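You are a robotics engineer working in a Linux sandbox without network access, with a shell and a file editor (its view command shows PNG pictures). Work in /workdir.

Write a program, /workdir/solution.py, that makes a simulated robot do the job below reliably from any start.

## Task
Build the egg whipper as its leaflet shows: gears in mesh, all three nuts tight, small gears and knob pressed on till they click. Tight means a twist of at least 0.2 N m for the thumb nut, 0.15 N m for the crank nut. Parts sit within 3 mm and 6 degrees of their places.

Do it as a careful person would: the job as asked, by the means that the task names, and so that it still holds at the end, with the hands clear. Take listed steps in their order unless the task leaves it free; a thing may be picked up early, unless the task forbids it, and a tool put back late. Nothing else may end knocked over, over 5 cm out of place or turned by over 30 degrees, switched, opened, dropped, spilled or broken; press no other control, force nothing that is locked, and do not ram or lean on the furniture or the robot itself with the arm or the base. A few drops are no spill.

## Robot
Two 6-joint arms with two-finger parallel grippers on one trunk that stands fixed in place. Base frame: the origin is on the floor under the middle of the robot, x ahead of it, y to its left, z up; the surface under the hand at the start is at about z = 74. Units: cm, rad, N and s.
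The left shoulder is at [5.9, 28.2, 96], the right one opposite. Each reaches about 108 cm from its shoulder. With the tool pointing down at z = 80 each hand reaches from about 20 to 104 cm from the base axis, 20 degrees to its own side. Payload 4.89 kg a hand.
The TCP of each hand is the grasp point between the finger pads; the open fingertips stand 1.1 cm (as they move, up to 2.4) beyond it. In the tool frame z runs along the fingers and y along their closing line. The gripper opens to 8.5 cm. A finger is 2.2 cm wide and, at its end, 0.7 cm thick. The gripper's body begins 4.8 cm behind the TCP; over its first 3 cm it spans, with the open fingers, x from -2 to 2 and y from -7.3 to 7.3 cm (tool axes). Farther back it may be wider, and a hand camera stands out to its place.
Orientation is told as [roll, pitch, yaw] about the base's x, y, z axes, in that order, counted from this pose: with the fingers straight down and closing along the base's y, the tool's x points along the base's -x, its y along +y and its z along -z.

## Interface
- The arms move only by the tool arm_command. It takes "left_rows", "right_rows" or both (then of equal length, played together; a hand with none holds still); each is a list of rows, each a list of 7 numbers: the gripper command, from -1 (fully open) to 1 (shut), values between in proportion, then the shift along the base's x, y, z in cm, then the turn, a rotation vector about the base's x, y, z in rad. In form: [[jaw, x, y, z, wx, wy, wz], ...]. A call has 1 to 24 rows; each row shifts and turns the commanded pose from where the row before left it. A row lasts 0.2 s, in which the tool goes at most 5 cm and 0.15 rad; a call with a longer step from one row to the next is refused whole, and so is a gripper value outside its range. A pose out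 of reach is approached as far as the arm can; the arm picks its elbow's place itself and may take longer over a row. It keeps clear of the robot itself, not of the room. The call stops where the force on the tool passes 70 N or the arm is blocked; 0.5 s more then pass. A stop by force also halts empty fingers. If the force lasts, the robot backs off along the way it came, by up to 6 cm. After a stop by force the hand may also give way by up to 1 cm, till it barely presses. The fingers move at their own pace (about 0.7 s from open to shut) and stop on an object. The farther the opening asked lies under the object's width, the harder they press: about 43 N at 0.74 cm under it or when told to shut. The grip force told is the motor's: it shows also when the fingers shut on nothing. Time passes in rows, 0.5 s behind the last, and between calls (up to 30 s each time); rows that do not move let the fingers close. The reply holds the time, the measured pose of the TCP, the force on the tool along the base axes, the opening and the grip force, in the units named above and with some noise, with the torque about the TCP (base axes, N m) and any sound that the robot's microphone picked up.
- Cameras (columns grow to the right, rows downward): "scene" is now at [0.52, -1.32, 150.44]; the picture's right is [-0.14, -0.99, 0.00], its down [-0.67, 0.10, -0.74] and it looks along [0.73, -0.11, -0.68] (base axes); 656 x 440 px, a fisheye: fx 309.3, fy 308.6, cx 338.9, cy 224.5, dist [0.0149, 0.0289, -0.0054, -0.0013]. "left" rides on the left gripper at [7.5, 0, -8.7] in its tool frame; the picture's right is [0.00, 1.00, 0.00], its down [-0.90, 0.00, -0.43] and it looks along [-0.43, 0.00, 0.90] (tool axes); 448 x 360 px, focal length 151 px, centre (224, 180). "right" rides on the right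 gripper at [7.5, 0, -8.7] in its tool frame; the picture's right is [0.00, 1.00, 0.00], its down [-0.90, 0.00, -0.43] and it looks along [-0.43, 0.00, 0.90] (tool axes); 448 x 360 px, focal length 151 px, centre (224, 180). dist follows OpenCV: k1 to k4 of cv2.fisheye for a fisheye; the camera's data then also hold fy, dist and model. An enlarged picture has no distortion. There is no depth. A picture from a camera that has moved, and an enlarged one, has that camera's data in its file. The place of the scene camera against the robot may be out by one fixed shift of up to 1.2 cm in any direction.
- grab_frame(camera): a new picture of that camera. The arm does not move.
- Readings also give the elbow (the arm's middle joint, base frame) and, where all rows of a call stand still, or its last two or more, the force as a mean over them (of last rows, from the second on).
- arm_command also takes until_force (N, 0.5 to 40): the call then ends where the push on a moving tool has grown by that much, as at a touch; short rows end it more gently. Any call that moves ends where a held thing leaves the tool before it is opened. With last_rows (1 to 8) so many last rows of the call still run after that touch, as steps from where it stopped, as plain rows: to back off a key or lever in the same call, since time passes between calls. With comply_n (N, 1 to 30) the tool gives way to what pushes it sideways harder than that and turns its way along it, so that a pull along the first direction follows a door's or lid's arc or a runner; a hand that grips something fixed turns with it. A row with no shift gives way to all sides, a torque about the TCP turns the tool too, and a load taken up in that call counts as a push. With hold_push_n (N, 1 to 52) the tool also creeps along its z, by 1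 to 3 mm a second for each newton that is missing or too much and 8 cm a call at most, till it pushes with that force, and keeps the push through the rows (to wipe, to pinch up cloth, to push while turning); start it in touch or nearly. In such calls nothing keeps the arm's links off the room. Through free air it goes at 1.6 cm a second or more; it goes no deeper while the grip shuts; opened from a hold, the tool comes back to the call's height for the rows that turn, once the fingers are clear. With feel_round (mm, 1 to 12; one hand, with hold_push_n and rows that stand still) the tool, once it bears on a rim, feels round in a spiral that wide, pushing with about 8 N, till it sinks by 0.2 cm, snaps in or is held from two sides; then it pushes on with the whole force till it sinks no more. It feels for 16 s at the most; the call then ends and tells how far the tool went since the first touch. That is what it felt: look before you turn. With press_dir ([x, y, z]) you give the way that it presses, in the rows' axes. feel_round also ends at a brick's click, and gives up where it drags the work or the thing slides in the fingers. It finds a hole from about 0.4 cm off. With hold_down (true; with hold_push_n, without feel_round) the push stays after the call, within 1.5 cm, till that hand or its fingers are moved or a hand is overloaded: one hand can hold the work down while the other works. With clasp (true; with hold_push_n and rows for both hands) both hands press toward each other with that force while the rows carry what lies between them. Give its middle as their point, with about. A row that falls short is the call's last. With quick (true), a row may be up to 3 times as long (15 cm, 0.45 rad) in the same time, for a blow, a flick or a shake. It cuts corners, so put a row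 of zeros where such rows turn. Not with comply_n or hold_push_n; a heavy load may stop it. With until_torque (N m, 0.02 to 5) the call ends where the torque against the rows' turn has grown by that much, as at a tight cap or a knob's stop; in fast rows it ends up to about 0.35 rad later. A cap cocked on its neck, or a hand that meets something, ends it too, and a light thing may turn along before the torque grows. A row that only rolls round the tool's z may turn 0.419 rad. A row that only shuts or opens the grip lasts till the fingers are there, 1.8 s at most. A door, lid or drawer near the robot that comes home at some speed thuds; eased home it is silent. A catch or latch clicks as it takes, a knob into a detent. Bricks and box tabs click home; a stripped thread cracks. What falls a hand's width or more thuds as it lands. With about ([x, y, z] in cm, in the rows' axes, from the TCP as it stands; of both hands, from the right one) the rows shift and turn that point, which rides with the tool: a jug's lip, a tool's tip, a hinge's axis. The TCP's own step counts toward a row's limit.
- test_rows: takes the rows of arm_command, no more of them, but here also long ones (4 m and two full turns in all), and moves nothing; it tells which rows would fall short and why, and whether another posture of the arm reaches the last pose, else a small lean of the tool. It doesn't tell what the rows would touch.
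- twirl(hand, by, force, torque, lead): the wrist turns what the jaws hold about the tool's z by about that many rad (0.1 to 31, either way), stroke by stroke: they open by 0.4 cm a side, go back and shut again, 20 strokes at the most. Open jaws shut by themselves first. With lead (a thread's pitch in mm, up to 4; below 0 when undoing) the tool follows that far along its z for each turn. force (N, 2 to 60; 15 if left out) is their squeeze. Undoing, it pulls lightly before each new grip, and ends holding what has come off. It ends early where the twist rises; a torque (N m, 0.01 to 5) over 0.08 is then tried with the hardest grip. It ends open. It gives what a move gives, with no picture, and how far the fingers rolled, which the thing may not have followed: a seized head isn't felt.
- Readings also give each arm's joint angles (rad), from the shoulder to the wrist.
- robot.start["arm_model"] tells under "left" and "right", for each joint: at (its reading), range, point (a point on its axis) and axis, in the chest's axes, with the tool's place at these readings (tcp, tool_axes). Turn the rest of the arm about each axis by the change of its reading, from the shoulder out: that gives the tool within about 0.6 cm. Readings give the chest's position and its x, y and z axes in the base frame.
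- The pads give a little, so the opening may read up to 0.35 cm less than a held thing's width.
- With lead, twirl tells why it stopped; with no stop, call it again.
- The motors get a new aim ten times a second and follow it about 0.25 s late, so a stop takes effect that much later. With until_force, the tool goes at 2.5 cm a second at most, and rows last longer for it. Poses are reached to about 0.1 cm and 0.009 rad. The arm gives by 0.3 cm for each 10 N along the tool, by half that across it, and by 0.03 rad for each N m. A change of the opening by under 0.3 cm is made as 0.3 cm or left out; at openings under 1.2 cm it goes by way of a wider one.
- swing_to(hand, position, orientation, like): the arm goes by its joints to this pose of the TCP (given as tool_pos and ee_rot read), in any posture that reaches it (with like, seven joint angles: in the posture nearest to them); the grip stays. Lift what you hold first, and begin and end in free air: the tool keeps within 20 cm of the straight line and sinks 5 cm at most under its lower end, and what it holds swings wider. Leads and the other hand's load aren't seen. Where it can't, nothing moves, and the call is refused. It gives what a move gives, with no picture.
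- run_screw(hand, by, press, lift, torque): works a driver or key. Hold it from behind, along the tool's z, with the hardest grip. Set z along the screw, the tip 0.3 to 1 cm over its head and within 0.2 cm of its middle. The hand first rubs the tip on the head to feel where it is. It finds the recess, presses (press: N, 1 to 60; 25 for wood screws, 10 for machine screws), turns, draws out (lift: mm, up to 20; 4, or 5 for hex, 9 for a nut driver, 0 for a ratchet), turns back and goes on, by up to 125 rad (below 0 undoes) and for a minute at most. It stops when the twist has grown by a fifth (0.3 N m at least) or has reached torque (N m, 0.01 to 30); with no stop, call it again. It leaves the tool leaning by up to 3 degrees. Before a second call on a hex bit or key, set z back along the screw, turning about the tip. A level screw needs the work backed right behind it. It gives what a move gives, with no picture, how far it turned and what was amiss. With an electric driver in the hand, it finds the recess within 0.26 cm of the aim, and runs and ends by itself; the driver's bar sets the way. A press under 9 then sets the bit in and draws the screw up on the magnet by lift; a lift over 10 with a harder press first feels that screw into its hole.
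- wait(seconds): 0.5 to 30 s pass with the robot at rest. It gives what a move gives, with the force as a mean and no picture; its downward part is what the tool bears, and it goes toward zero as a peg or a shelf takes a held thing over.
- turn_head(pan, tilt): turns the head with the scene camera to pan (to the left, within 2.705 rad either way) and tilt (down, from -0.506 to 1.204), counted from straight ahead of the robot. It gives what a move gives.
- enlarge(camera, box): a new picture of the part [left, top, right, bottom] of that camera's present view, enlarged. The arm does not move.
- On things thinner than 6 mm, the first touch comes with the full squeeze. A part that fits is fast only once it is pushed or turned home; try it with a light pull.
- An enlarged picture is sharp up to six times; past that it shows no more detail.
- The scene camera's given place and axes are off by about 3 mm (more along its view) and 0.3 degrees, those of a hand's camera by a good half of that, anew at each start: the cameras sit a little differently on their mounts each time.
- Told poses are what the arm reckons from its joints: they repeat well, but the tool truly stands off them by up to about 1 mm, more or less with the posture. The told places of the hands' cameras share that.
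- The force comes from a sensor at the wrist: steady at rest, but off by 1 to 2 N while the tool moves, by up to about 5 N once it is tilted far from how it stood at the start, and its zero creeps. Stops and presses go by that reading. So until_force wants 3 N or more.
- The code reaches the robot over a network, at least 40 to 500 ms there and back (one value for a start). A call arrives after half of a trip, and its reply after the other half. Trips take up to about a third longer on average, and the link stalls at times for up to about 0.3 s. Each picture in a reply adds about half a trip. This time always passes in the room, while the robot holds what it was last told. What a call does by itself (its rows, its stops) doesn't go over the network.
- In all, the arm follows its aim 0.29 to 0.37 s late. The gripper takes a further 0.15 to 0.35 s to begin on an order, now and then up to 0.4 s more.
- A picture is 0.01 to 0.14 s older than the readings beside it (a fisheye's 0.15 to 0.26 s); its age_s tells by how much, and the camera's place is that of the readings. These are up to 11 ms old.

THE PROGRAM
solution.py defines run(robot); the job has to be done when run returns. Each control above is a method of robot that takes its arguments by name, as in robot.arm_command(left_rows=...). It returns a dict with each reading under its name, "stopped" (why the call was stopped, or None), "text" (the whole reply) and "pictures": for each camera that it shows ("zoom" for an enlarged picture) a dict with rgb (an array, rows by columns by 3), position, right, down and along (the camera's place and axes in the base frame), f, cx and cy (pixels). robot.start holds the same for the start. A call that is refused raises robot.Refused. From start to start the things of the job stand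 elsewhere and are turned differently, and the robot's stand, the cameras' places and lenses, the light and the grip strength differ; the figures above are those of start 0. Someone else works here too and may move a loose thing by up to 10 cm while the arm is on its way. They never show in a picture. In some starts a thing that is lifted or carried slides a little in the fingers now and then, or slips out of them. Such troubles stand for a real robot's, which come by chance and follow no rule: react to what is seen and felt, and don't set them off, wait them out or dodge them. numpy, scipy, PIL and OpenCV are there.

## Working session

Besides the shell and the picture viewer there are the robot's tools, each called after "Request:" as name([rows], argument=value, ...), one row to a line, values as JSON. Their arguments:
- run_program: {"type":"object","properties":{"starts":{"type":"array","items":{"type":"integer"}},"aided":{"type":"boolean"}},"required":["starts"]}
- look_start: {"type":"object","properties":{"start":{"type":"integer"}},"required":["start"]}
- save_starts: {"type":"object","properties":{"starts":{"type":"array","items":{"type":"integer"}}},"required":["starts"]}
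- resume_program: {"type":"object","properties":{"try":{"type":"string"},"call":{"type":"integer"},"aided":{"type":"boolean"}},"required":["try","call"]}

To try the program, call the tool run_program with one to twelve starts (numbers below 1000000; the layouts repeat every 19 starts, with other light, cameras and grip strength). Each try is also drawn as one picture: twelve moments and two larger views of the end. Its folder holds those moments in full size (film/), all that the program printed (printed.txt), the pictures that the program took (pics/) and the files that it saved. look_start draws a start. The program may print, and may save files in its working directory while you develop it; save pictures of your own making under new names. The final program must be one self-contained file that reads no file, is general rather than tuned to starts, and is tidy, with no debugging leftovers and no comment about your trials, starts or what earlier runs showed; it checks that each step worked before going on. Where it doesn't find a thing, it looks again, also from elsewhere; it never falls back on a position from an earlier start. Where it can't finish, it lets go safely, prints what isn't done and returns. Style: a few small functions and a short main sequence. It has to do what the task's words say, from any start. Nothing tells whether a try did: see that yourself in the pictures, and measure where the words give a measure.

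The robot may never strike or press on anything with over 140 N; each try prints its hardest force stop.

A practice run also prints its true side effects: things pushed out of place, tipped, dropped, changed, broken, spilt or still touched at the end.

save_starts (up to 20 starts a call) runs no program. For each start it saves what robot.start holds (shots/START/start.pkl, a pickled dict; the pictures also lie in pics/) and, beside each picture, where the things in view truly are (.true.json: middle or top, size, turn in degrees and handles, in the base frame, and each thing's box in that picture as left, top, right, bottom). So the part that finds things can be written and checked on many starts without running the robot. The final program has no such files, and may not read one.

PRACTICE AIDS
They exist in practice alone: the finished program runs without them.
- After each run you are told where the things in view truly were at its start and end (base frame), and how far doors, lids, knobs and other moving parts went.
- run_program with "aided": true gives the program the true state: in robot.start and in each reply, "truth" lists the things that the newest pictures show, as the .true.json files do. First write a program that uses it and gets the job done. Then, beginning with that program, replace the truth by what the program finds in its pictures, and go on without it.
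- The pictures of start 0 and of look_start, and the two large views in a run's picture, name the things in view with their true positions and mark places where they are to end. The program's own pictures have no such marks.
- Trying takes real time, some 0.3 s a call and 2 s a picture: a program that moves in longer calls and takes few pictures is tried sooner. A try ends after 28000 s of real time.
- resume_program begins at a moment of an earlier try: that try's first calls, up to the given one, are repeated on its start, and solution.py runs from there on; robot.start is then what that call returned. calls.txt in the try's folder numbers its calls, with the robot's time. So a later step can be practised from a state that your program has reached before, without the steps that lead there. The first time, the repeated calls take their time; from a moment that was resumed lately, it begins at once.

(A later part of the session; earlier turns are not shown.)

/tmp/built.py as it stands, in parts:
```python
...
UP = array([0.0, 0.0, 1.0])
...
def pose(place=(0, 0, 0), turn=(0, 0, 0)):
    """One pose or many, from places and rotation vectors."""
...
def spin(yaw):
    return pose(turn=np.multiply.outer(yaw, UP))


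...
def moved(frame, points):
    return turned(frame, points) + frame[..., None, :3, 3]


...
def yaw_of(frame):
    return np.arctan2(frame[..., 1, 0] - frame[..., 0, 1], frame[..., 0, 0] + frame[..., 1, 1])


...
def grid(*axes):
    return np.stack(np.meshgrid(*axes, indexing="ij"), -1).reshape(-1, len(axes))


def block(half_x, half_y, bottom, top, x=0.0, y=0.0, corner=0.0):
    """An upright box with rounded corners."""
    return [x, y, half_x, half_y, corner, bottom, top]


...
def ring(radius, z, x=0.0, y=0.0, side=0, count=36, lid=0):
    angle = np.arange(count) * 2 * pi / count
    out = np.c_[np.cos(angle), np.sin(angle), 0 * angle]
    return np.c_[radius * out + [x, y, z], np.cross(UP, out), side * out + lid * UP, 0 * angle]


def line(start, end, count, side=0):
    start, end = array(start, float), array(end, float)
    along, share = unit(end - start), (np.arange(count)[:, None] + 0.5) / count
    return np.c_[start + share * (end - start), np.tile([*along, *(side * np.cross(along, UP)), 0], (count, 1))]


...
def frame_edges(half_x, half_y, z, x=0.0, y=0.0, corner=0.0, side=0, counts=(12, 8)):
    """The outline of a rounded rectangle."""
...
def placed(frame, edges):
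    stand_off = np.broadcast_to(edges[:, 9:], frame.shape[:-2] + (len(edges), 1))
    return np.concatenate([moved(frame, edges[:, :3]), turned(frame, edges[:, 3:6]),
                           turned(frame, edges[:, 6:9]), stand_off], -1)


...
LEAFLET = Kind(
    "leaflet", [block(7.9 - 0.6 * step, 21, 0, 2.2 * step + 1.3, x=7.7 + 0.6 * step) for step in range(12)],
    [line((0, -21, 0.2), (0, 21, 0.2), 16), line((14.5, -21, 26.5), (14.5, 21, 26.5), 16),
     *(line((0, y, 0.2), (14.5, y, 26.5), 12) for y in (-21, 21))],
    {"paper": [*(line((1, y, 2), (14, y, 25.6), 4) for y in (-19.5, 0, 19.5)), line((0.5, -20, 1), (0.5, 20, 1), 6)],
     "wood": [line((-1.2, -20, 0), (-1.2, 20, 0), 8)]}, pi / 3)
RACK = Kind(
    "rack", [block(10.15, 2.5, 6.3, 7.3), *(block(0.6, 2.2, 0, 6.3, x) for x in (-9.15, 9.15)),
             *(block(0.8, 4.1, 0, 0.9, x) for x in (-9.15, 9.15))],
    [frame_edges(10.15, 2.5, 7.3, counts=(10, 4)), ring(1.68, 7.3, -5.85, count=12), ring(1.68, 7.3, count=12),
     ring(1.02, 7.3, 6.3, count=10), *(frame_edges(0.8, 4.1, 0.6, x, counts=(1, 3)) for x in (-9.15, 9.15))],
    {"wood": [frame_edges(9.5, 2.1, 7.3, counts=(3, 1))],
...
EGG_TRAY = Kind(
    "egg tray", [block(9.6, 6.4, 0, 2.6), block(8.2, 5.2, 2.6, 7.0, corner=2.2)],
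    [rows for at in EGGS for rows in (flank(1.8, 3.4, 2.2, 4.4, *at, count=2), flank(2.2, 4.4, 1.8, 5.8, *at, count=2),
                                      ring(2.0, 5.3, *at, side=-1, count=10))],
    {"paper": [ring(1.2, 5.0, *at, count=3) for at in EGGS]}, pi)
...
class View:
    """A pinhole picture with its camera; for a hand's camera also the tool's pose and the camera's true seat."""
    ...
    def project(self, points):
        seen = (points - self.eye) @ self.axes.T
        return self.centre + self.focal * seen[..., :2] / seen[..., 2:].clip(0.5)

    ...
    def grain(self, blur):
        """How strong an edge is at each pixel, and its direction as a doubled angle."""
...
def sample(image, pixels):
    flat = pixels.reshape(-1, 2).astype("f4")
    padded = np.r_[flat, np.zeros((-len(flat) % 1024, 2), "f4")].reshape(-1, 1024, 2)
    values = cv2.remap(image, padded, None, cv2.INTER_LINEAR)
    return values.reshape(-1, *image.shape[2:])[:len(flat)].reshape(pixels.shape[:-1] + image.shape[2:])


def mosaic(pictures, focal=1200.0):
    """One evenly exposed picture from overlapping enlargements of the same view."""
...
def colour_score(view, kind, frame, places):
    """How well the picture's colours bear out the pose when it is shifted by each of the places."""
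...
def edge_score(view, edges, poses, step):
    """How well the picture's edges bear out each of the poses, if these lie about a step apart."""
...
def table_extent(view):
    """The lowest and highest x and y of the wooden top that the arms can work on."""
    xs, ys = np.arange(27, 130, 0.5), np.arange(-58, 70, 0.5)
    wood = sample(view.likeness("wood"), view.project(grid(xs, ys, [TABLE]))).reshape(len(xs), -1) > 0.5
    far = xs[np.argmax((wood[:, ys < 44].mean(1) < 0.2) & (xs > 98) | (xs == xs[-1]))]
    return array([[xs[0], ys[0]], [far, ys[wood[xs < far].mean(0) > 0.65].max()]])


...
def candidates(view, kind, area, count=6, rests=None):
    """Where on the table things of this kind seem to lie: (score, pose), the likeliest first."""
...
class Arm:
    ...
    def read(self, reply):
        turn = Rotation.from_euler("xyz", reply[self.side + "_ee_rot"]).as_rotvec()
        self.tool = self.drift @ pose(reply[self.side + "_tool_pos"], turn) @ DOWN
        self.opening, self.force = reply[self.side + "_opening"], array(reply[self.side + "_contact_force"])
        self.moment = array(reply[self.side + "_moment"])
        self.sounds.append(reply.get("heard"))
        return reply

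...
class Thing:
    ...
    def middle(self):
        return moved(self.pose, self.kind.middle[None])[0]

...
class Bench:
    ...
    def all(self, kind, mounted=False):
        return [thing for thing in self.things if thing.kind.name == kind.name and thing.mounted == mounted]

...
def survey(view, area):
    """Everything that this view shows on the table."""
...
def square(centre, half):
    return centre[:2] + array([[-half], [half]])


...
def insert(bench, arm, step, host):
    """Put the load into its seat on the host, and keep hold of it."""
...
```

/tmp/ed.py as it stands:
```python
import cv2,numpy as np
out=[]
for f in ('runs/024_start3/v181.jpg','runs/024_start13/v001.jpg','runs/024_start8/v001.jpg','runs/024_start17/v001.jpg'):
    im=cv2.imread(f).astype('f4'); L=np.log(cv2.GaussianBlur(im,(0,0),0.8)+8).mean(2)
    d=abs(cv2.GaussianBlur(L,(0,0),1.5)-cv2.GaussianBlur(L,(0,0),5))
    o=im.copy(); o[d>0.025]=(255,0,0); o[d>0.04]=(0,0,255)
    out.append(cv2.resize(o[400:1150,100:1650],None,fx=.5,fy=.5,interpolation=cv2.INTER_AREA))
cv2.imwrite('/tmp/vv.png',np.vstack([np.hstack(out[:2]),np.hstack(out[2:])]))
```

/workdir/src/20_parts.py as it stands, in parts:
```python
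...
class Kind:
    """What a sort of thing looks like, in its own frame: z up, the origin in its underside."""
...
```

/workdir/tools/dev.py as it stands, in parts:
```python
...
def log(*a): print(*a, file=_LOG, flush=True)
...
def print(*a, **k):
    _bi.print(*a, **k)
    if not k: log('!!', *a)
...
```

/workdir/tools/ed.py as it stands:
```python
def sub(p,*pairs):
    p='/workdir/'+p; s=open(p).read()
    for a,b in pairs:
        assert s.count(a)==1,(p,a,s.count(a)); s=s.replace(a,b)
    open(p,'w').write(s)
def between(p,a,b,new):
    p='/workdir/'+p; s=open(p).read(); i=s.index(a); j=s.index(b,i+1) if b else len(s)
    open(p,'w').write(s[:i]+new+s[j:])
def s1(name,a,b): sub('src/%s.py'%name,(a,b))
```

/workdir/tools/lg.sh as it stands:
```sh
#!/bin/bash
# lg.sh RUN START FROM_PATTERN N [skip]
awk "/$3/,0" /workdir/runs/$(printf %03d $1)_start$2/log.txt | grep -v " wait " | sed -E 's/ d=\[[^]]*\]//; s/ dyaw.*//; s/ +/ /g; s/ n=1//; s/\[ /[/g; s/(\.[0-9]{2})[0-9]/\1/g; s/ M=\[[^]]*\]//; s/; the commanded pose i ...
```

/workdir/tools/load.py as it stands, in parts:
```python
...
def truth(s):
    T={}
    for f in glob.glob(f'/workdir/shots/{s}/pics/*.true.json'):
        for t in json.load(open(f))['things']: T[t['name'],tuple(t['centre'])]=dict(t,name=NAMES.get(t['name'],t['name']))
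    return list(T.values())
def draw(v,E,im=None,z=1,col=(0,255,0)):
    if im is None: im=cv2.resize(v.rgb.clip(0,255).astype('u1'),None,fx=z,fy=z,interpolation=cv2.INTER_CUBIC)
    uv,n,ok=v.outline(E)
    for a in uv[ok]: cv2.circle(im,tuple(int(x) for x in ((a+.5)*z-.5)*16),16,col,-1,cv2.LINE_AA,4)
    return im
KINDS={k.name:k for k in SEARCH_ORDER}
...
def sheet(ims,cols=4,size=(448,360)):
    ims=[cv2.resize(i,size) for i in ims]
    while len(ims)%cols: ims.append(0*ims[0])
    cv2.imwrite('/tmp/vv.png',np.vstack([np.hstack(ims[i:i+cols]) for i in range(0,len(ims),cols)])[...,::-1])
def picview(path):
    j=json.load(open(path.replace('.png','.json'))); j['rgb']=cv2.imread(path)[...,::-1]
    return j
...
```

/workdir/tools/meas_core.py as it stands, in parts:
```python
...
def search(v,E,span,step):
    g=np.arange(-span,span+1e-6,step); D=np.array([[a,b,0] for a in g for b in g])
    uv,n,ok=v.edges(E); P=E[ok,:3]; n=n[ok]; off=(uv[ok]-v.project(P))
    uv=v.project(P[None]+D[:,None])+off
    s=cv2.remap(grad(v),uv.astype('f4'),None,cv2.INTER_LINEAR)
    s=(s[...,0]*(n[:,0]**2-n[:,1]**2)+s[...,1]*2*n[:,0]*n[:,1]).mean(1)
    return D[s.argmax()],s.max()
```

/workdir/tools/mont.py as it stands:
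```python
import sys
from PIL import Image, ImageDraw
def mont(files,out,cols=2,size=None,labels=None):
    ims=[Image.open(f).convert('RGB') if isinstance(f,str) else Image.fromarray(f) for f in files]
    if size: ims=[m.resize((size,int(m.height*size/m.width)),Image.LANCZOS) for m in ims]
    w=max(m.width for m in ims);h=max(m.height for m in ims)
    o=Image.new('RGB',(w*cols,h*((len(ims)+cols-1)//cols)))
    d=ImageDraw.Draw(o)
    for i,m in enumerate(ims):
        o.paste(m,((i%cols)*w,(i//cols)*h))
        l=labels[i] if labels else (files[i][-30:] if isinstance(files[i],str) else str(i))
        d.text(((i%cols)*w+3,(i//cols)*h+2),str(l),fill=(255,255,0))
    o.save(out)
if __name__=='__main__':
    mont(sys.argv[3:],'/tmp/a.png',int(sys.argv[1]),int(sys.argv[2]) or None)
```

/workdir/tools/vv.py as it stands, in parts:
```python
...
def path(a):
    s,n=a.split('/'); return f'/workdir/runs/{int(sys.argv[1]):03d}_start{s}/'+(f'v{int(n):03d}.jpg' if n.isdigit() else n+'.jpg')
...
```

View /tmp/vv.png

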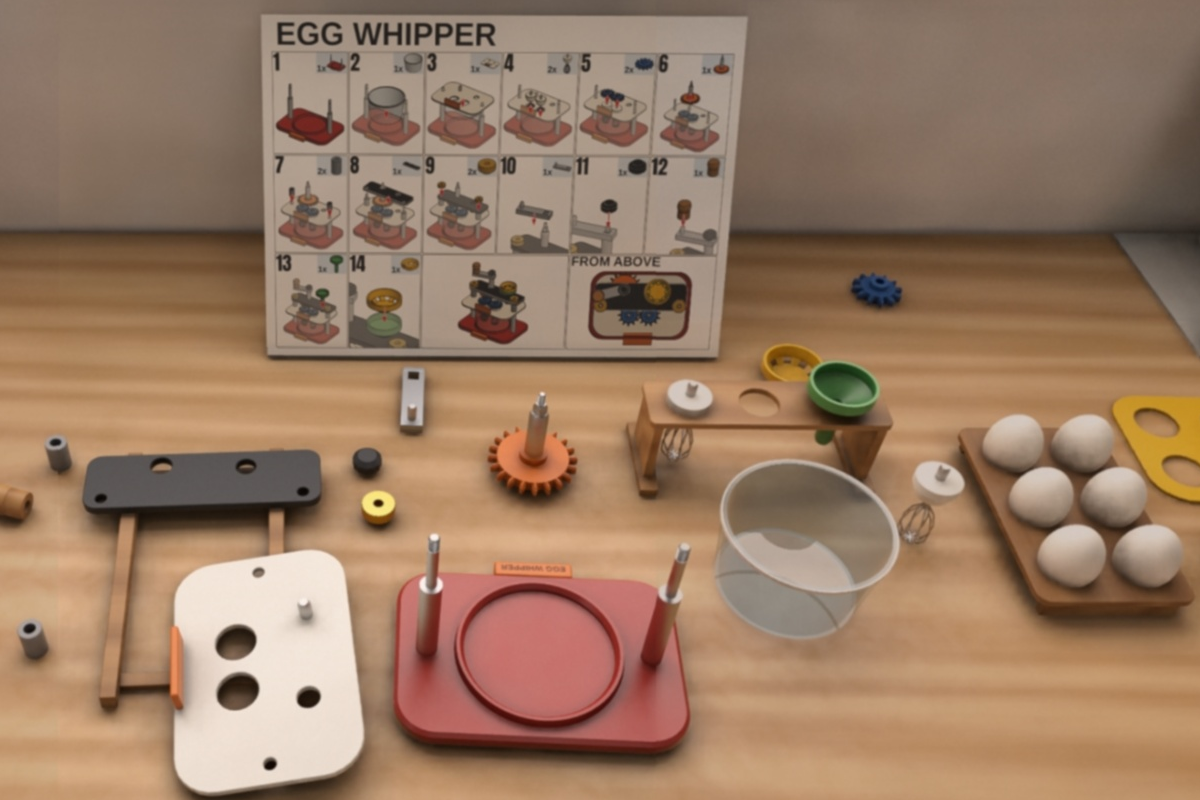

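```bash
cd /workdir; cat > /tmp/st.py <<'E'
import glob,re,collections
D=collections.defaultdict(list)
for f in sorted(glob.glob('runs/0[23]*_start*/log.txt')):
    L=open(f).read(); m=re.search(r'^stock (.*) head',L,re.M)
    if not m: continue
    s=int(re.search(r'start(\d+)',f).group(1)); run=f[5:8]
    if run<'024': continue
    T=re.findall(r'([a-z ]+)\((-?\d+),(-?\d+)\)',m.group(1))
    D[s%19].append((s,[(n.strip(),int(x),int(y)) for n,x,y in T]))
for l in sorted(D):
    for name in ('rack','leaflet','egg tray'):
        print(l if name=='rack' else '  ',name[:4],' '.join(next(('%d,%d'%(x,y) for n,x,y in T if n==name),'-') for s,T in D[l]),end=' | ')
    print()
E
python3 /tmp/st.py; ls runs/034_start94/pics | head -12
```

```text
0 rack 72,-27 73,-28 72,-28 72,-28 |    leaf 83,-2 84,-2 84,-2 84,-2 |    egg  64,-51 64,-52 64,-52 64,-52 | 
1 rack 78,-28 77,-28 77,-28 78,-28 |    leaf 90,-5 90,-5 90,-5 90,-5 |    egg  69,-52 68,-52 69,-52 69,-52 | 
2 rack 82,-28 82,-28 83,-28 |    leaf 94,-1 93,-1 94,-1 |    egg  74,-52 73,-52 74,-52 | 
3 rack 72,-18 72,-18 72,-18 |    leaf 83,2 83,2 82,2 |    egg  63,-42 64,-42 63,-42 | 
4 rack 72,-27 73,-27 73,-28 72,-27 |    leaf 85,0 85,0 84,0 84,0 |    egg  64,-47 64,-47 64,-48 64,-47 | 
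5 rack 77,-37 77,-37 77,-37 76,-36 |    leaf 89,-14 90,-15 89,-14 89,-15 |    egg  69,-62 68,-62 69,-62 68,-62 | 
6 rack 84,-31 85,-31 84,-31 |    leaf 95,-3 94,-3 94,-3 |    egg  73,-52 73,-52 73,-51 | 
7 rack 72,-28 73,-28 72,-28 |    leaf 85,-5 84,-5 84,-5 |    egg  64,-52 64,-52 64,-52 | 
8 rack 82,-23 82,-23 82,-23 |    leaf 95,-3 95,-3 94,-3 |    egg  74,-47 74,-47 74,-47 | 
9 rack 72,-28 72,-28 72,-28 |    leaf 83,-9 84,-9 83,-8 |    egg  64,-51 64,-52 63,-52 | 
10 rack 77,-28 77,-28 77,-28 |    leaf 89,-5 89,-5 90,-5 |    egg  69,-52 68,-52 68,-52 | 
11 rack 74,-33 74,-32 74,-33 |    leaf 85,-5 84,-5 85,-5 |    egg  64,-52 64,-52 64,-52 | 
12 rack 73,-37 74,-37 |    leaf 83,-8 84,-8 |    egg  64,-57 64,-57 | 
13 rack 78,-28 77,-28 |    leaf 86,-5 85,-5 |    egg  69,-52 68,-51 | 
14 rack 77,-28 101,27 77,-28 77,-28 |    leaf 90,-5 - 90,-5 89,-5 |    egg  69,-52 - 68,-52 69,-53 | 
15 rack 80,-22 80,-28 80,-28 |    leaf 89,-5 90,-6 90,-5 |    egg  68,-52 69,-52 68,-52 | 
16 rack 77,-28 78,-28 77,-28 |    leaf 90,-5 89,-5 90,-5 |    egg  68,-52 69,-52 69,-52 | 
17 rack 77,-23 78,-23 77,-23 |    leaf 89,0 90,0 89,0 |    egg  69,-47 69,-47 69,-47 | 
18 rack 71,-33 71,-33 72,-33 74,-16 |    leaf 84,-12 84,-13 85,-12 85,-12 |    egg  64,-57 63,-57 64,-57 64,-57 | 
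000_left.json
000_left.png
000_right.json
000_right.png
000_scene.json
000_scene.png
005_zoom.json
005_zoom.png
006_zoom.json
006_zoom.png
007_zoom.json
007_zoom.png
```

```bash
cd /workdir; cat > tools/ov.py <<'E'
"""survey eval on all saved overviews: ov.py [starts..]  -> misses"""
import sys; sys.path.insert(0,'/workdir/tools')
from load import *
import re,os,multiprocessing as mp
RK={0:(72,-28),1:(77.5,-28),2:(82,-28),3:(72,-18),4:(72.5,-27),5:(77,-37),6:(84,-31),7:(72,-28),8:(82,-23),9:(72,-28),10:(77,-28),11:(74,-33),12:(73.5,-37),13:(77.5,-28),14:(77,-28),15:(80,-28),16:(77,-28),17:(77,-23),18:(71,-33)}
def runs():
    R={}
    for d in sorted(glob.glob('/workdir/runs/0*_start*')):
        if d.split('/')[-1][:3] in ('024','025','028') or d.split('/')[-1][:3]>='033':
            if len(glob.glob(d+'/pics/*_zoom.png'))>6 and os.path.exists(d+'/v001.jpg') and cv2.imread(d+'/v001.jpg').shape[0]>900: R.setdefault(int(d.split('start')[1]),d)
    return R
def ov(d):
    P=[picview(f) for f in sorted(glob.glob(d+'/pics/*_zoom.png'))[:6]]
    for p in P:
        if 'f' not in p: p['f']=p['fx']
    return View(mosaic(P))
def one(a):
    s,d=a; cv2.setNumThreads(1); v=ov(d); area=table_extent(v); T=survey(v,area); bad=[]
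    tr=[(t['name'],array(t['centre'][:2])) for t in truth(s%19)]+[('rack',array(RK[s%19]))]
    for name,c in tr:
        if name in KINDS and not any(t.kind.name==name and norm((t.middle if name!='rack' else t.pose[:3,3])[:2]-c)<3.8 for t in T):
            bad.append(name+str([tuple(int(x) for x in t.pose[:2,3]) for t in T if t.kind.name==name and all(norm(t.middle[:2]-c2)>3.8 for n2,c2 in tr if n2==name)]))
    bad+=[k.name+'-' for k in (LEAFLET,EGG_TRAY) if not any(t.kind is k for t in T)]
    return s,area[1],bad
if __name__=='__main__':
    R=runs(); R={s:d for s,d in R.items() if len(sys.argv)<2 or str(s) in sys.argv[1:]}
    with mp.Pool(4) as p: out=p.map(one,sorted(R.items(),key=lambda a:(a[0]%19,a[0])),1)
    for s,far,bad in out:
        if bad: print(s%19,s,far,*bad)
    print(len(out),'overviews',sum(len(b) for _,_,b in out),'misses')
E
nproc; cat runs/034_start94/pics/005_zoom.json | head -c 600; time OMP_NUM_THREADS=1 python3 tools/ov.py
```

```text
2
{"position": [0.31, 0.02, 149.93], "right": [0.0024, -1.0, 0.0], "down": [-0.7167, -0.0017, -0.6974], "along": [0.6974, 0.0016, -0.7167], "f": 1314.5, "cx": 332.2, "cy": 94.7, "age_s": 0.18}2 40 [115.   54.5] beater[]
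2 97 [112.5  55. ] beater[]
4 42 [105.  60.] strainer[(67, -58)]
4 80 [106.   60.5] strainer[(68, -58)]
4 99 [105.  59.] strainer[(68, -58)]
6 44 [114.5  54.5] crank[]
6 82 [112.5  54. ] crank[]
8 8 [114.  60.] beater[]
8 84 [115.  60.] beater[]
14 14 [110.  54.] beater[] strainer[]
14 52 [109.   53.5] beater[] beater[] strainer[]
14 71 [109.  55.] beater[] strainer[]
14 90 [110.  54.] beater[] strainer[]
15 15 [108.5  55.5] crank[]
15 72 [110.  54.] crank[]
15 91 [110.5  54.5] crank[]
17 17 [109.  60.] crank[]
17 74 [109.5  59.5] crank[]
17 93 [108.5  58.5] crank[]
18 94 [104.   50.5] rack[(73, -15)]
50 overviews 25 misses
real	6m30.785s
user	12m46.531s
sys	0m2.915s
```

```bash
cd /workdir; grep -l "rack(101,27)\|rack(80,-22)" runs/0[23]*/log.txt; grep -m12 "stock\|Trouble\|overview" $(grep -l "rack(101,27)" runs/0[23]*/log.txt) | cut -c1-420;  cat > /tmp/r2.py <<'E'
import sys; sys.path.insert(0,'/workdir/tools')
from ov import *
R=runs()
for s in (94,18,56,75,15,72,91,80,40):
    if s not in R: continue
    v=ov(R[s]); area=table_extent(v)
    C=candidates(v,RACK,area+[[0,0],[0,-12]],6)
    print(s,RK[s%19],[('%.2f'%sc,'%.2f'%colour_score(v,RACK,f,np.zeros(3)),tuple(int(x) for x in f[:2,3]),int(np.degrees(yaw_of(f)))) for sc,f in C[:5]])
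E
OMP_NUM_THREADS=1 python3 /tmp/r2.py
```

```text
runs/024_start15/log.txt
runs/025_start52/log.txt
  v001 overview
stock rack(101,27) base(67,-2) deck(59,41) large gear(81,-12) small gear(42,-21) small gear(46,-10) funnel(77,-34) bowl(63,-30) strainer(85,-18) thumb nut(71,43) thumb nut(74,12) sleeve(47,0) sleeve(51,12) knob(110,-30) head [0.231 0.744]
  v028 overview
  v037 overview
!! Trouble: the beater has moved.
!! Trouble: the beater has moved.
!! Trouble: the beater has moved.
  v057 overview
!! Trouble: the right arm stopped: stopped in row 4 (right hand): the held thing left the tool; the commanded pose is now the measured one.
  v075 overview
  v140 overview
  v167 overview
94 (71, -33) [('0.35', '0.86', (73, -15), -92), ('0.33', '0.84', (73, -15), 87), ('0.33', '0.76', (70, -32), -96), ('0.33', '0.86', (91, 19), -89), ('0.32', '0.86', (91, 19), 91)]
18 (71, -33) [('0.35', '0.74', (71, -33), -96), ('0.34', '0.86', (74, -16), -91), ('0.34', '0.86', (92, 18), -88), ('0.33', '0.87', (74, -16), 87), ('0.33', '0.85', (92, 18), 90)]
75 (71, -33) [('0.36', '0.78', (71, -32), -96), ('0.35', '0.86', (73, -15), -92), ('0.34', '0.86', (73, -15), 87), ('0.33', '0.85', (91, 19), -89), ('0.33', '0.85', (91, 19), 90)]
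15 (80, -28) [('0.34', '0.82', (79, -26), -96), ('0.32', '0.87', (95, 27), 94), ('0.31', '0.68', (79, -26), 89), ('0.31', '0.88', (92, -34), -89), ('0.31', '0.88', (94, 27), -96)]
72 (80, -28) [('0.50', '0.85', (80, -29), -96), ('0.43', '0.85', (80, -29), 83), ('0.31', '0.82', (96, 25), -87), ('0.30', '0.81', (96, 25), 93), ('0.27', '0.73', (84, -28), -64)]
91 (80, -28) [('0.42', '0.74', (80, -28), -96), ('0.41', '0.85', (80, -28), 82), ('0.28', '0.59', (81, -22), 85), ('0.27', '0.78', (97, 26), -87), ('0.27', '0.77', (97, 26), 89)]
80 (72.5, -27) [('0.43', '0.80', (73, -27), -95), ('0.39', '0.74', (73, -27), 85), ('0.32', '0.63', (74, -21), 87), ('0.30', '0.63', (74, -21), -92), ('0.29', '0.63', (74, -15), 85)]
40 (82, -28) [('0.59', '0.96', (82, -27), -90), ('0.51', '1.00', (82, -28), 89), ('0.39', '0.90', (83, -10), -88), ('0.35', '0.89', (83, -10), 91), ('0.32', '0.75', (82, -21), -93)]
```

```bash
cd /workdir; cat > /tmp/r3.py <<'E'
import sys; sys.path.insert(0,'/workdir/tools')
from ov import *
R=runs(); ims=[]; os.makedirs('/tmp/ovc',exist_ok=True)
for s in (94,15,91,80,40,52,14,13,3,97,87,93):
    if s not in R: continue
    v=ov(R[s]); c=array([*RK[s%19],74.])
    sc,F=candidates(v,RACK,square(c,2),3)[0]
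    if yaw_of(F)>0: F=F@spin(pi)
    def T(P): return sample(v.tints,v.project(moved(F,P[:,:3])))
    front=T(line((-9,-2.5,6.8),(9,-2.5,6.8),12)); legs=T(np.vstack([line((x,-2.2,1.5),(x,-2.2,5.5),4) for x in (-9.15,9.15)]))
    print(s,'%.2f'%sc,'front',np.percentile(front,[20,80],axis=0).T.round(2).tolist(),'legs',np.percentile(legs,[20,80],axis=0).T.round(2).tolist())
    im=draw(v,placed(F,RACK.edges)); u=v.project(c[None]+3*UP)[0].astype(int); ims.append(im[u[1]-110:u[1]+110,u[0]-190:u[0]+190])
sheet(ims,3,(456,264))
E
OMP_NUM_THREADS=1 python3 /tmp/r3.py
```

```text
94 0.32 front [[-0.58, 0.1], [0.02, 0.17], [-0.23, -0.0]] legs [[-0.73, -0.31], [0.08, 0.23], [-0.28, -0.04]]
15 0.33 front [[-0.51, -0.17], [0.05, 0.18], [-0.24, -0.09]] legs [[-0.81, -0.4], [0.1, 0.26], [-0.28, -0.09]]
91 0.46 front [[-0.44, 0.03], [0.03, 0.14], [-0.24, -0.02]] legs [[-0.79, -0.36], [0.11, 0.18], [-0.28, -0.12]]
80 0.43 front [[-0.47, 0.11], [-0.02, 0.14], [-0.21, 0.02]] legs [[-0.68, -0.33], [0.13, 0.2], [-0.28, -0.17]]
40 0.59 front [[-0.37, -0.26], [0.1, 0.13], [-0.19, -0.11]] legs [[-0.71, -0.4], [0.15, 0.22], [-0.26, -0.15]]
52 0.43 front [[-0.52, 0.12], [-0.02, 0.16], [-0.24, 0.03]] legs [[-0.77, -0.44], [0.17, 0.23], [-0.31, -0.19]]
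14 0.45 front [[-0.5, 0.15], [-0.04, 0.13], [-0.23, 0.02]] legs [[-0.76, -0.41], [0.13, 0.19], [-0.31, -0.18]]
13 0.64 front [[-0.44, -0.17], [0.06, 0.14], [-0.19, -0.08]] legs [[-0.85, -0.39], [0.15, 0.22], [-0.29, -0.19]]
3 0.61 front [[-0.51, -0.39], [0.13, 0.18], [-0.24, -0.18]] legs [[-0.71, -0.37], [0.12, 0.21], [-0.25, -0.14]]
97 0.62 front [[-0.36, -0.18], [0.06, 0.12], [-0.16, -0.08]] legs [[-0.77, -0.38], [0.14, 0.22], [-0.28, -0.18]]
87 0.43 front [[-0.5, 0.06], [-0.0, 0.15], [-0.23, -0.01]] legs [[-0.66, -0.37], [0.14, 0.19], [-0.27, -0.19]]
93 0.62 front [[-0.34, -0.11], [0.05, 0.12], [-0.13, -0.06]] legs [[-0.74, -0.39], [0.1, 0.22], [-0.29, -0.1]]
```

View /tmp/vv.png

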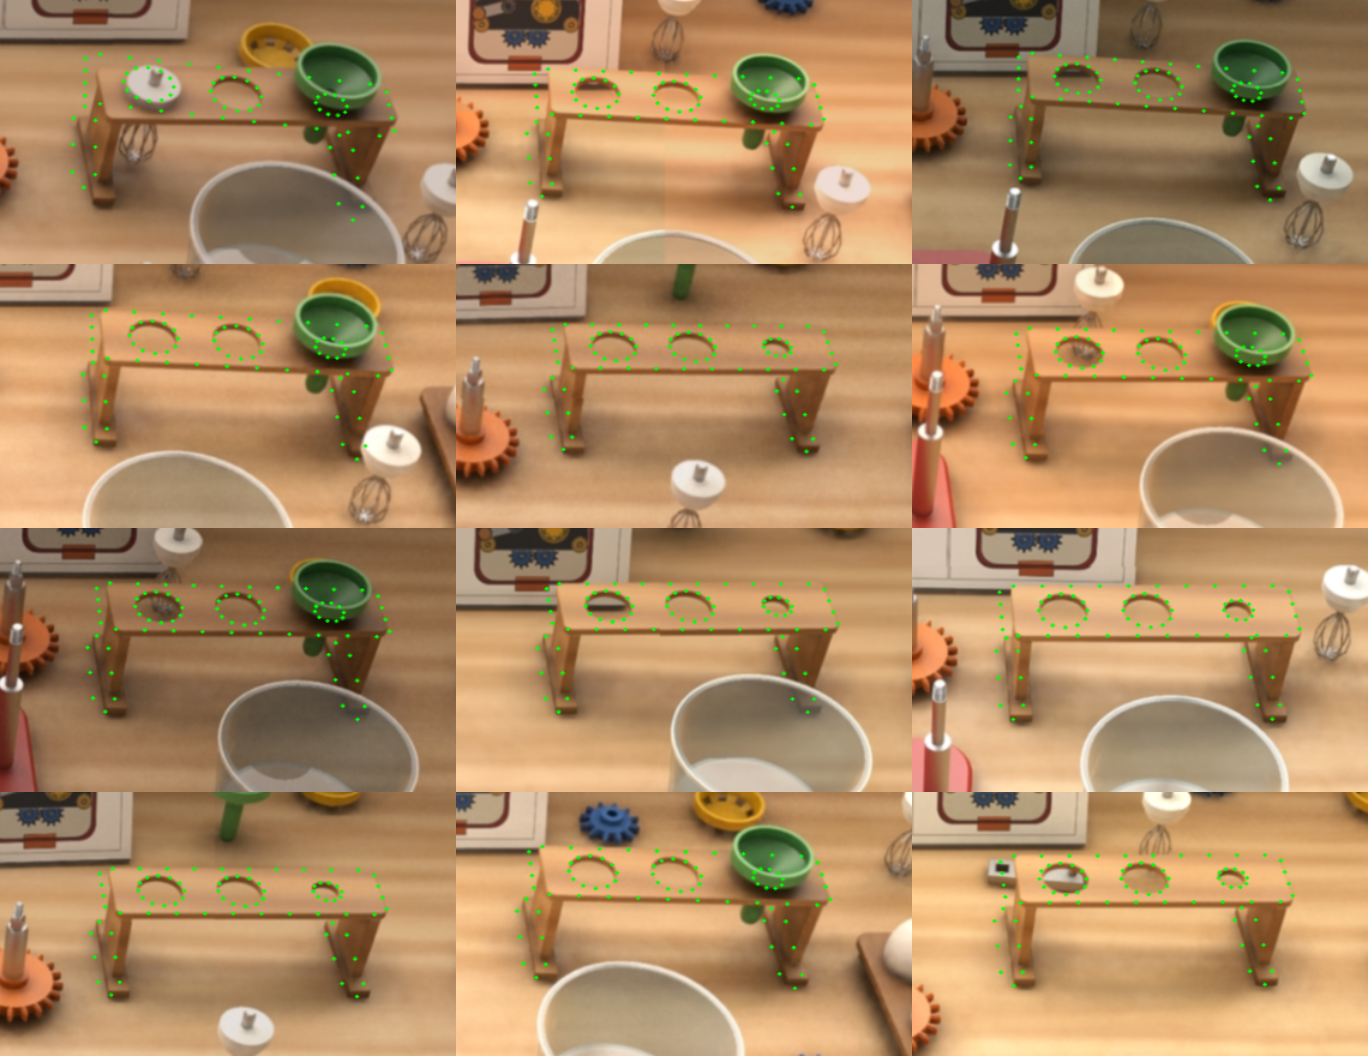

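```bash
cd /workdir; cat > /tmp/r4.py <<'E'
import sys; sys.path.insert(0,'/workdir/tools')
from ov import *
R=runs(); V=[]
for s in (40,13,3,97,93,80):
    v=ov(R[s]); c=array([*RK[s%19],74.])
    sc,F=candidates(v,RACK,square(c,2),3)[0]
    holes=np.vstack([ring(1.68, 7.3, -5.85, count=24), ring(1.68, 7.3, count=24),ring(1.02, 7.3, 6.3, count=16)])
    v.cache={}; v.rgb=v.rgb; g=v.grain(1); v.cache={1.0:g,'grain':0}; v.rgb=None; v.__dict__.pop('tints'); V.append((v,F))
def sc(E): return np.mean([edge_score(v,E,F[None],0.02)[0] for v,F in V])
def scan(name,f,xs): print(name,' '.join('%.2f:%.2f'%(x,sc(f(x))) for x in xs))
def seg(a,b): return line(a,b,8)
for sg in (-1,1):
    scan('end%d'%sg,lambda x:seg((sg*x,-2.2,7.3),(sg*x,2.2,7.3)),np.arange(9,10.6,.15))
    scan('legfront%d'%sg,lambda x:seg((sg*x,-2.2,1.5),(sg*x,-2.2,5.5)),np.arange(7.6,10.3,.15))
    scan('foot%d'%sg,lambda x:seg((sg*x,-3.8,.6),(sg*x,-2.4,.6)),np.arange(7.6,10.3,.15))
scan('front',lambda z:seg((-8,-2.5,z),(8,-2.5,z)),np.arange(5.8,7.8,.15))
E
OMP_NUM_THREADS=1 python3 /tmp/r4.py
```

```text
Traceback (most recent call last):
  File "/tmp/r4.py", line 13, in <module>
    scan('end%d'%sg,lambda x:seg((sg*x,-2.2,7.3),(sg*x,2.2,7.3)),np.arange(9,10.6,.15))
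    ~~~~^^^^^^^^^^^^^^^^^^^^^^^^^^^^^^^^^^^^^^^^^^^^^^^^^^^^^^^^^^^^^^^^^^^^^^^^^^^^^^^
  File "/tmp/r4.py", line 10, in scan
    def scan(name,f,xs): print(name,' '.join('%.2f:%.2f'%(x,sc(f(x))) for x in xs))
                                    ~~~~~~~~^^^^^^^^^^^^^^^^^^^^^^^^^^^^^^^^^^^^^^
  File "/tmp/r4.py", line 10, in <genexpr>
    def scan(name,f,xs): print(name,' '.join('%.2f:%.2f'%(x,sc(f(x))) for x in xs))
                                                            ~~^^^^^^
  File "/tmp/r4.py", line 9, in sc
    def sc(E): return np.mean([edge_score(v,E,F[None],0.02)[0] for v,F in V])
                               ~~~~~~~~~~^^^^^^^^^^^^^^^^^^
  File "/workdir/src/30_vision.py", line 154, in edge_score
    pixels, normal, shown = view.outline(placed(poses.astype("f4"), edges.astype("f4")))
                            ~~~~~~~~~~~~^^^^^^^^^^^^^^^^^^^^^^^^^^^^^^^^^^^^^^^^^^^^^^^^
  File "/workdir/src/30_vision.py", line 35, in outline
    return pixels, along[..., ::-1] * array([-1, 1], "f4"), faces & self.shows(pixels)
                                                                    ~~~~~~~~~~^^^^^^^^
  File "/workdir/src/30_vision.py", line 21, in shows
    return (pixels > 3).all(-1) & (pixels < array(self.rgb.shape[1::-1]) - 4).all(-1)
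                                                  ^^^^^^^^^^^^^^
AttributeError: 'NoneType' object has no attribute 'shape'
```

```bash
cd /workdir; sed -i 's/v.rgb=None; //' /tmp/r4.py; OMP_NUM_THREADS=1 python3 /tmp/r4.py
```

```text
end-1 9.00:0.10 9.15:0.38 9.30:0.63 9.45:0.54 9.60:0.24 9.75:-0.02 9.90:-0.17 10.05:-0.26 10.20:-0.33 10.35:-0.35 10.50:-0.32
legfront-1 7.60:-0.07 7.75:0.10 7.90:0.47 8.05:0.73 8.20:0.50 8.35:0.09 8.50:0.07 8.65:0.38 8.80:0.66 8.95:0.55 9.10:0.35 9.25:0.37 9.40:0.32 9.55:0.29 9.70:0.33 9.85:0.41 10.00:0.41 10.15:0.39 10.30:0.35
foot-1 7.60:0.20 7.75:-0.14 7.90:-0.53 8.05:-0.70 8.20:-0.73 8.35:-0.72 8.50:-0.62 8.65:-0.50 8.80:-0.38 8.95:-0.21 9.10:0.10 9.25:0.52 9.40:0.76 9.55:0.78 9.70:0.61 9.85:0.45 10.00:0.28 10.15:0.14 10.30:0.07
end1 9.00:-0.07 9.15:-0.06 9.30:-0.08 9.45:-0.08 9.60:-0.09 9.75:-0.09 9.90:-0.01 10.05:0.17 10.20:0.17 10.35:0.03 10.50:-0.07
legfront1 7.60:0.26 7.75:0.20 7.90:0.14 8.05:0.09 8.20:0.04 8.35:0.03 8.50:0.05 8.65:0.03 8.80:0.05 8.95:0.16 9.10:0.20 9.25:0.08 9.40:-0.00 9.55:0.14 9.70:0.63 9.85:0.97 10.00:0.71 10.15:0.10 10.30:-0.17
foot1 7.60:0.13 7.75:0.23 7.90:0.39 8.05:0.53 8.20:0.60 8.35:0.71 8.50:0.66 8.65:0.57 8.80:0.49 8.95:0.07 9.10:-0.30 9.25:-0.41 9.40:-0.32 9.55:-0.19 9.70:-0.12 9.85:-0.11 10.00:-0.09 10.15:0.03 10.30:0.18
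front 5.80:0.04 5.95:0.00 6.10:-0.01 6.25:0.01 6.40:0.16 6.55:0.53 6.70:0.86 6.85:0.94 7.00:0.88 7.15:0.94 7.30:0.98 7.45:0.80 7.60:0.44 7.75:0.23
```

```bash
cd /workdir; cat > /tmp/e1.py <<'E'
exec(open('/workdir/tools/ed.py').read())
between('src/20_parts.py', 'RACK = Kind(', 'EGGS =', '''RACK = Kind(
    "rack", [block(10.0, 2.5, 6.3, 7.3), *(block(0.6, 2.2, 0, 6.3, x) for x in (-9, 9)), *(block(0.8, 4.1, 0, 0.9, x) for x in (-9, 9))],
    [frame_edges(9.7, 2.5, 7.3, counts=(8, 4)), *(ring(radius, 7.3, x, count=10) for radius, x in ((1.68, -6), (1.68, 0), (1.02, 6))),
     *(frame_edges(0.8, 4.1, 0.6, x, counts=(1, 3)) for x in (-9, 9)),
     *(line((x, y, 1), (x, y, 4.5), 3) for x in (-9.35, -8.6, 8.6, 9.35) for y in (-2.2, 2.2))],
    {"shade": [grid((-9, 9), (-1.5, 0, 1.5), (1.5, 3))], "wood": [frame_edges(9.2, 2.1, 7.3, counts=(3, 1))]},
    pi / 3, [spin(-pi / 2), spin(pi / 2)], step=0.6)
''')
s1('20_parts','"paper": [(-0.6, -0.22','"shade": [(-1.0, 0.12, -0.33), (-0.35, 0.25, -0.13)],\n    "paper": [(-0.6, -0.22')
E
python3 /tmp/e1.py; cat > /tmp/r2.py <<'E'
import sys; sys.path.insert(0,'/workdir/tools')
from ov import *
def one(a):
    s,d=a; cv2.setNumThreads(1)
    v=ov(d); area=table_extent(v)
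    C=candidates(v,RACK,area+[[0,0],[0,-12]],6)
    good=[(sc,f) for sc,f in C if norm(f[:2,3]-RK[s%19])<2.5]; bad=[(sc,f) for sc,f in C if norm(f[:2,3]-RK[s%19])>=2.5]
    return '%d:%.2f/%.2f'%(s,good[0][0] if good else 0,bad[0][0] if bad else 0)
with mp.Pool(2) as p: print(*p.map(one,sorted(runs().items(),key=lambda a:a[0]%19),1))
E
time OMP_NUM_THREADS=1 python3 /tmp/r2.py
```

```text
38:0.57/0.19 76:0.60/0.18 95:0.61/0.17 39:0.59/0.23 77:0.61/0.25 96:0.61/0.26 40:0.56/0.21 97:0.57/0.19 3:0.58/0.21 79:0.59/0.21 98:0.58/0.21 42:0.45/0.16 80:0.43/0.21 99:0.45/0.19 43:0.48/0.17 81:0.47/0.16 100:0.46/0.18 44:0.52/0.23 82:0.51/0.20 45:0.60/0.17 83:0.59/0.17 8:0.56/0.24 84:0.55/0.16 47:0.54/0.22 85:0.56/0.22 48:0.57/0.19 86:0.59/0.19 11:0.47/0.19 87:0.47/0.19 50:0.50/0.20 69:0.52/0.25 88:0.51/0.21 13:0.59/0.18 89:0.57/0.19 14:0.47/0.16 52:0.51/0.18 71:0.47/0.16 90:0.52/0.24 15:0.43/0.17 72:0.47/0.18 91:0.45/0.18 54:0.57/0.21 73:0.55/0.18 92:0.58/0.19 17:0.59/0.21 74:0.57/0.20 93:0.57/0.21 18:0.43/0.00 75:0.42/0.00 94:0.41/0.17
real	0m47.846s
user	1m29.397s
sys	0m2.808s
```

```bash
cd /workdir; tools/lg.sh 34 95 "step 4" 75 0 150 | grep -v "^ v[0-9]* \(deck\|beater\)"
```

```text
-- step 4 small gear call 115
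 v061 small gear 1.00 at [38.41 -26.94 74.05] tilt=[-0. 0.]
 pick right small gear [38.41 -26.94 74.05] tilt 0
 v062 small gear n=2 0.83 at [38.41 -26.94 74.03] tilt=[-0.00 -0. ]
 v063 small gear 0.84 at [38.45 -26.94 74.01] tilt=[-0.00 -0.00]
 held open=1.71
 #126 r223 arm_c {} z=92.35 F=[-1.2 0.1 0.5] open=0.00 stopped in row 11 (right hand): the held thing left the tool
!! Trouble: the right arm stopped: stopped in row 11 (right hand): the held thing left the tool
-- step 4 small gear call 130
 v064 small gear 0.45 at [60.26 -9.49 74.01] tilt=[-0. -0.]
 v065 small gear 0.61 at [60.35 -9.46 75.59] tilt=[-0. 0.]
 v066 small gear n=2 0.51 at [60.36 -9.45 75.59] tilt=[0. 0.]
 v067 small gear 0.68 at [60.35 -9.46 75.59] tilt=[0. 0.]
 v068 small gear 0.51 at [60.35 -9.44 75.60] tilt=[0. 0.]
 v069 small gear n=2 0.26 at [60.24 -9.49 74.03] tilt=[0. 0.]
 v070 small gear 0.50 at [60.25 -9.49 74.04] tilt=[0.00 0. ]
 v071 small gear 0.24 at [60.22 -9.46 74.05] tilt=[0. 0.]
 v072 small gear n=2 0.79 at [60.30 -9.49 75.75] tilt=[-0.33 -0.07]
 v073 small gear 0.85 at [60.30 -9.49 75.75] tilt=[-0.33 -0.07]
 v074 small gear 0.79 at [60.30 -9.49 75.75] tilt=[-0.33 -0.07]
 v075 small gear n=2 0.28 at [60.15 -9.42 74.15] tilt=[0.07 -0.05]
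 v076 small gear 0.48 at [60.15 -9.42 74.15] tilt=[0.07 -0.05]
 v077 small gear 0.28 at [60.15 -9.42 74.15] tilt=[0.07 -0.05]
 v078 overview
 pick right small gear [60.30 -9.49 75.75] tilt 0
 v079 small gear n=2 0.85 at [60.30 -9.49 75.76] tilt=[-0.33 -0.07]
 v080 small gear 0.88 at [60.32 -9.47 75.78] tilt=[-0.33 -0.07]
 held open=4.77
 v081 small gear 0.89 at [60.30 -9.51 78.78] tilt=[-0.34 -0.07]
 v082 small gear 0.70 at [37.04 -17.00 77.76] tilt=[-0.33 -0.08]
 v083 small gear 0.75 at [36.89 -17.01 77.58] tilt=[-0.33 -0.08]
 v084 small gear 0.65 at [37.05 -17.01 77.76] tilt=[-0.34 -0.04]
 v085 small gear 0.84 at [37.09 -17.02 77.92] tilt=[-0.15 -0.07]
 #158 r292 arm_c {'until_force': 5.0} z=76.19 F=[-1.1 -0.7 1.1] open=4.77 stopped in row 12 (right hand): FORCE 
 set down at [37.07 -17.03 75.6 ] axis [0. -0. -1.]
 v086 small gear 0.82 at [36.93 -17.12 75.65 ] tilt=[-0. -0.]
 v087 small gear 0.82 at [36.93 -17.12 75.65] tilt=[-0. -0.]
 v088 small gear 0.55 at [36.93 -17.14 74.00] tilt=[0. 0.]
 v089 small gear n=2 0.80 at [36.93 -17.13 75.64 ] tilt=[-0. -0.]
 v090 small gear 0.82 at [36.93 -17.13 75.65] tilt=[-0. -0.]
 v091 small gear 0.81 at [36.93 -17.13 75.63] tilt=[-0. -0.]
 v092 small gear n=2 0.81 at [36.94 -17.13 75.64] tilt=[-0. -0.]
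 v093 small gear 0.82 at [36.93 -17.12 75.66] tilt=[-0. -0.]
 v094 small gear 0.81 at [36.94 -17.13 75.63] tilt=[-0. -0.]
 v095 small gear n=2 0.35 at [36.90 -17.14 73.98] tilt=[0. 0.]
 v096 small gear 0.53 at [36.93 -17.14 73.98] tilt=[0. 0.]
 v097 small gear 0.35 at [36.90 -17.14 73.98] tilt=[0. 0.]
 v098 small gear n=2 0.81 at [36.93 -17.13 75.63] tilt=[-0.00 -0.00]
 v099 small gear 0.82 at [36.93 -17.12 75.64] tilt=[-0.00 -0.00]
 v100 small gear 0.80 at [36.93 -17.13 75.63] tilt=[-0.00 -0.00]
 v101 small gear n=2 0.82 at [36.94 -17.13 75.63] tilt=[-0.00 -0.00]
 v102 small gear 0.82 at [36.93 -17.12 75.66] tilt=[-0.00 -0.00]
 v103 small gear 0.80 at [36.94 -17.13 75.63] tilt=[-0.00 -0.00]
 v104 small gear n=2 0.32 at [36.93 -17.15 73.96] tilt=[-0.00 0.01]
 v105 small gear 0.52 at [36.93 -17.15 73.96] tilt=[-0.00 0.01]
 v106 small gear 0.33 at [36.93 -17.15 73.96] tilt=[-0.00 0.01]
 v107 overview
 pick right small gear [36.93 -17.13 75.64 ] tilt 49
 v108 small gear n=2 0.73 at [36.92 -17.13 75.58] tilt=[-0. -0.]
 v109 small gear 0.77 at [36.92 -17.18 75.57] tilt=[0. -0.00]
 #181 r322 arm_c {'until_force': 5.0} z=77.68 F=[0.6 -2.7 3.5] open=6.12 stopped in row 10 (right hand): FORCE 
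 #182 r323 arm_c {'until_force': 5.0} z=77.68 F=[0.9 -2.3 2.9] open=6.12 stopped in row 3 (right hand): FORCE 
!! Trouble: the fingers met something beside the small gear.
-- step 4 small gear call 185
 v110 small gear 0.88 at [36.92 -17.13 75.63] tilt=[-0. -0.]
 v111 small gear 0.89 at [36.92 -17.13 75.65] tilt=[-0. 0.]
 v112 small gear 0.53 at [36.89 -17.14 74.01] tilt=[0. 0.]
 v113 small gear n=2 0.81 at [36.92 -17.14 75.65] tilt=[-0. -0.]
 v114 small gear 0.90 at [36.92 -17.13 75.67] tilt=[-0. -0.]
 v115 small gear 0.83 at [36.92 -17.13 75.65] tilt=[-0. -0.]
 v116 small gear n=2 0.81 at [36.92 -17.13 75.67] tilt=[-0. -0.]
 v117 small gear 0.88 at [36.92 -17.13 75.68] tilt=[-0. -0.]
 v118 small gear 0.84 at [36.93 -17.13 75.66] tilt=[-0. -0.]
 v119 small gear n=2 0.32 at [36.89 -17.14 74.01] tilt=[0. -0.]
 v120 small gear 0.53 at [36.90 -17.15 74.01] tilt=[0. -0.]
```

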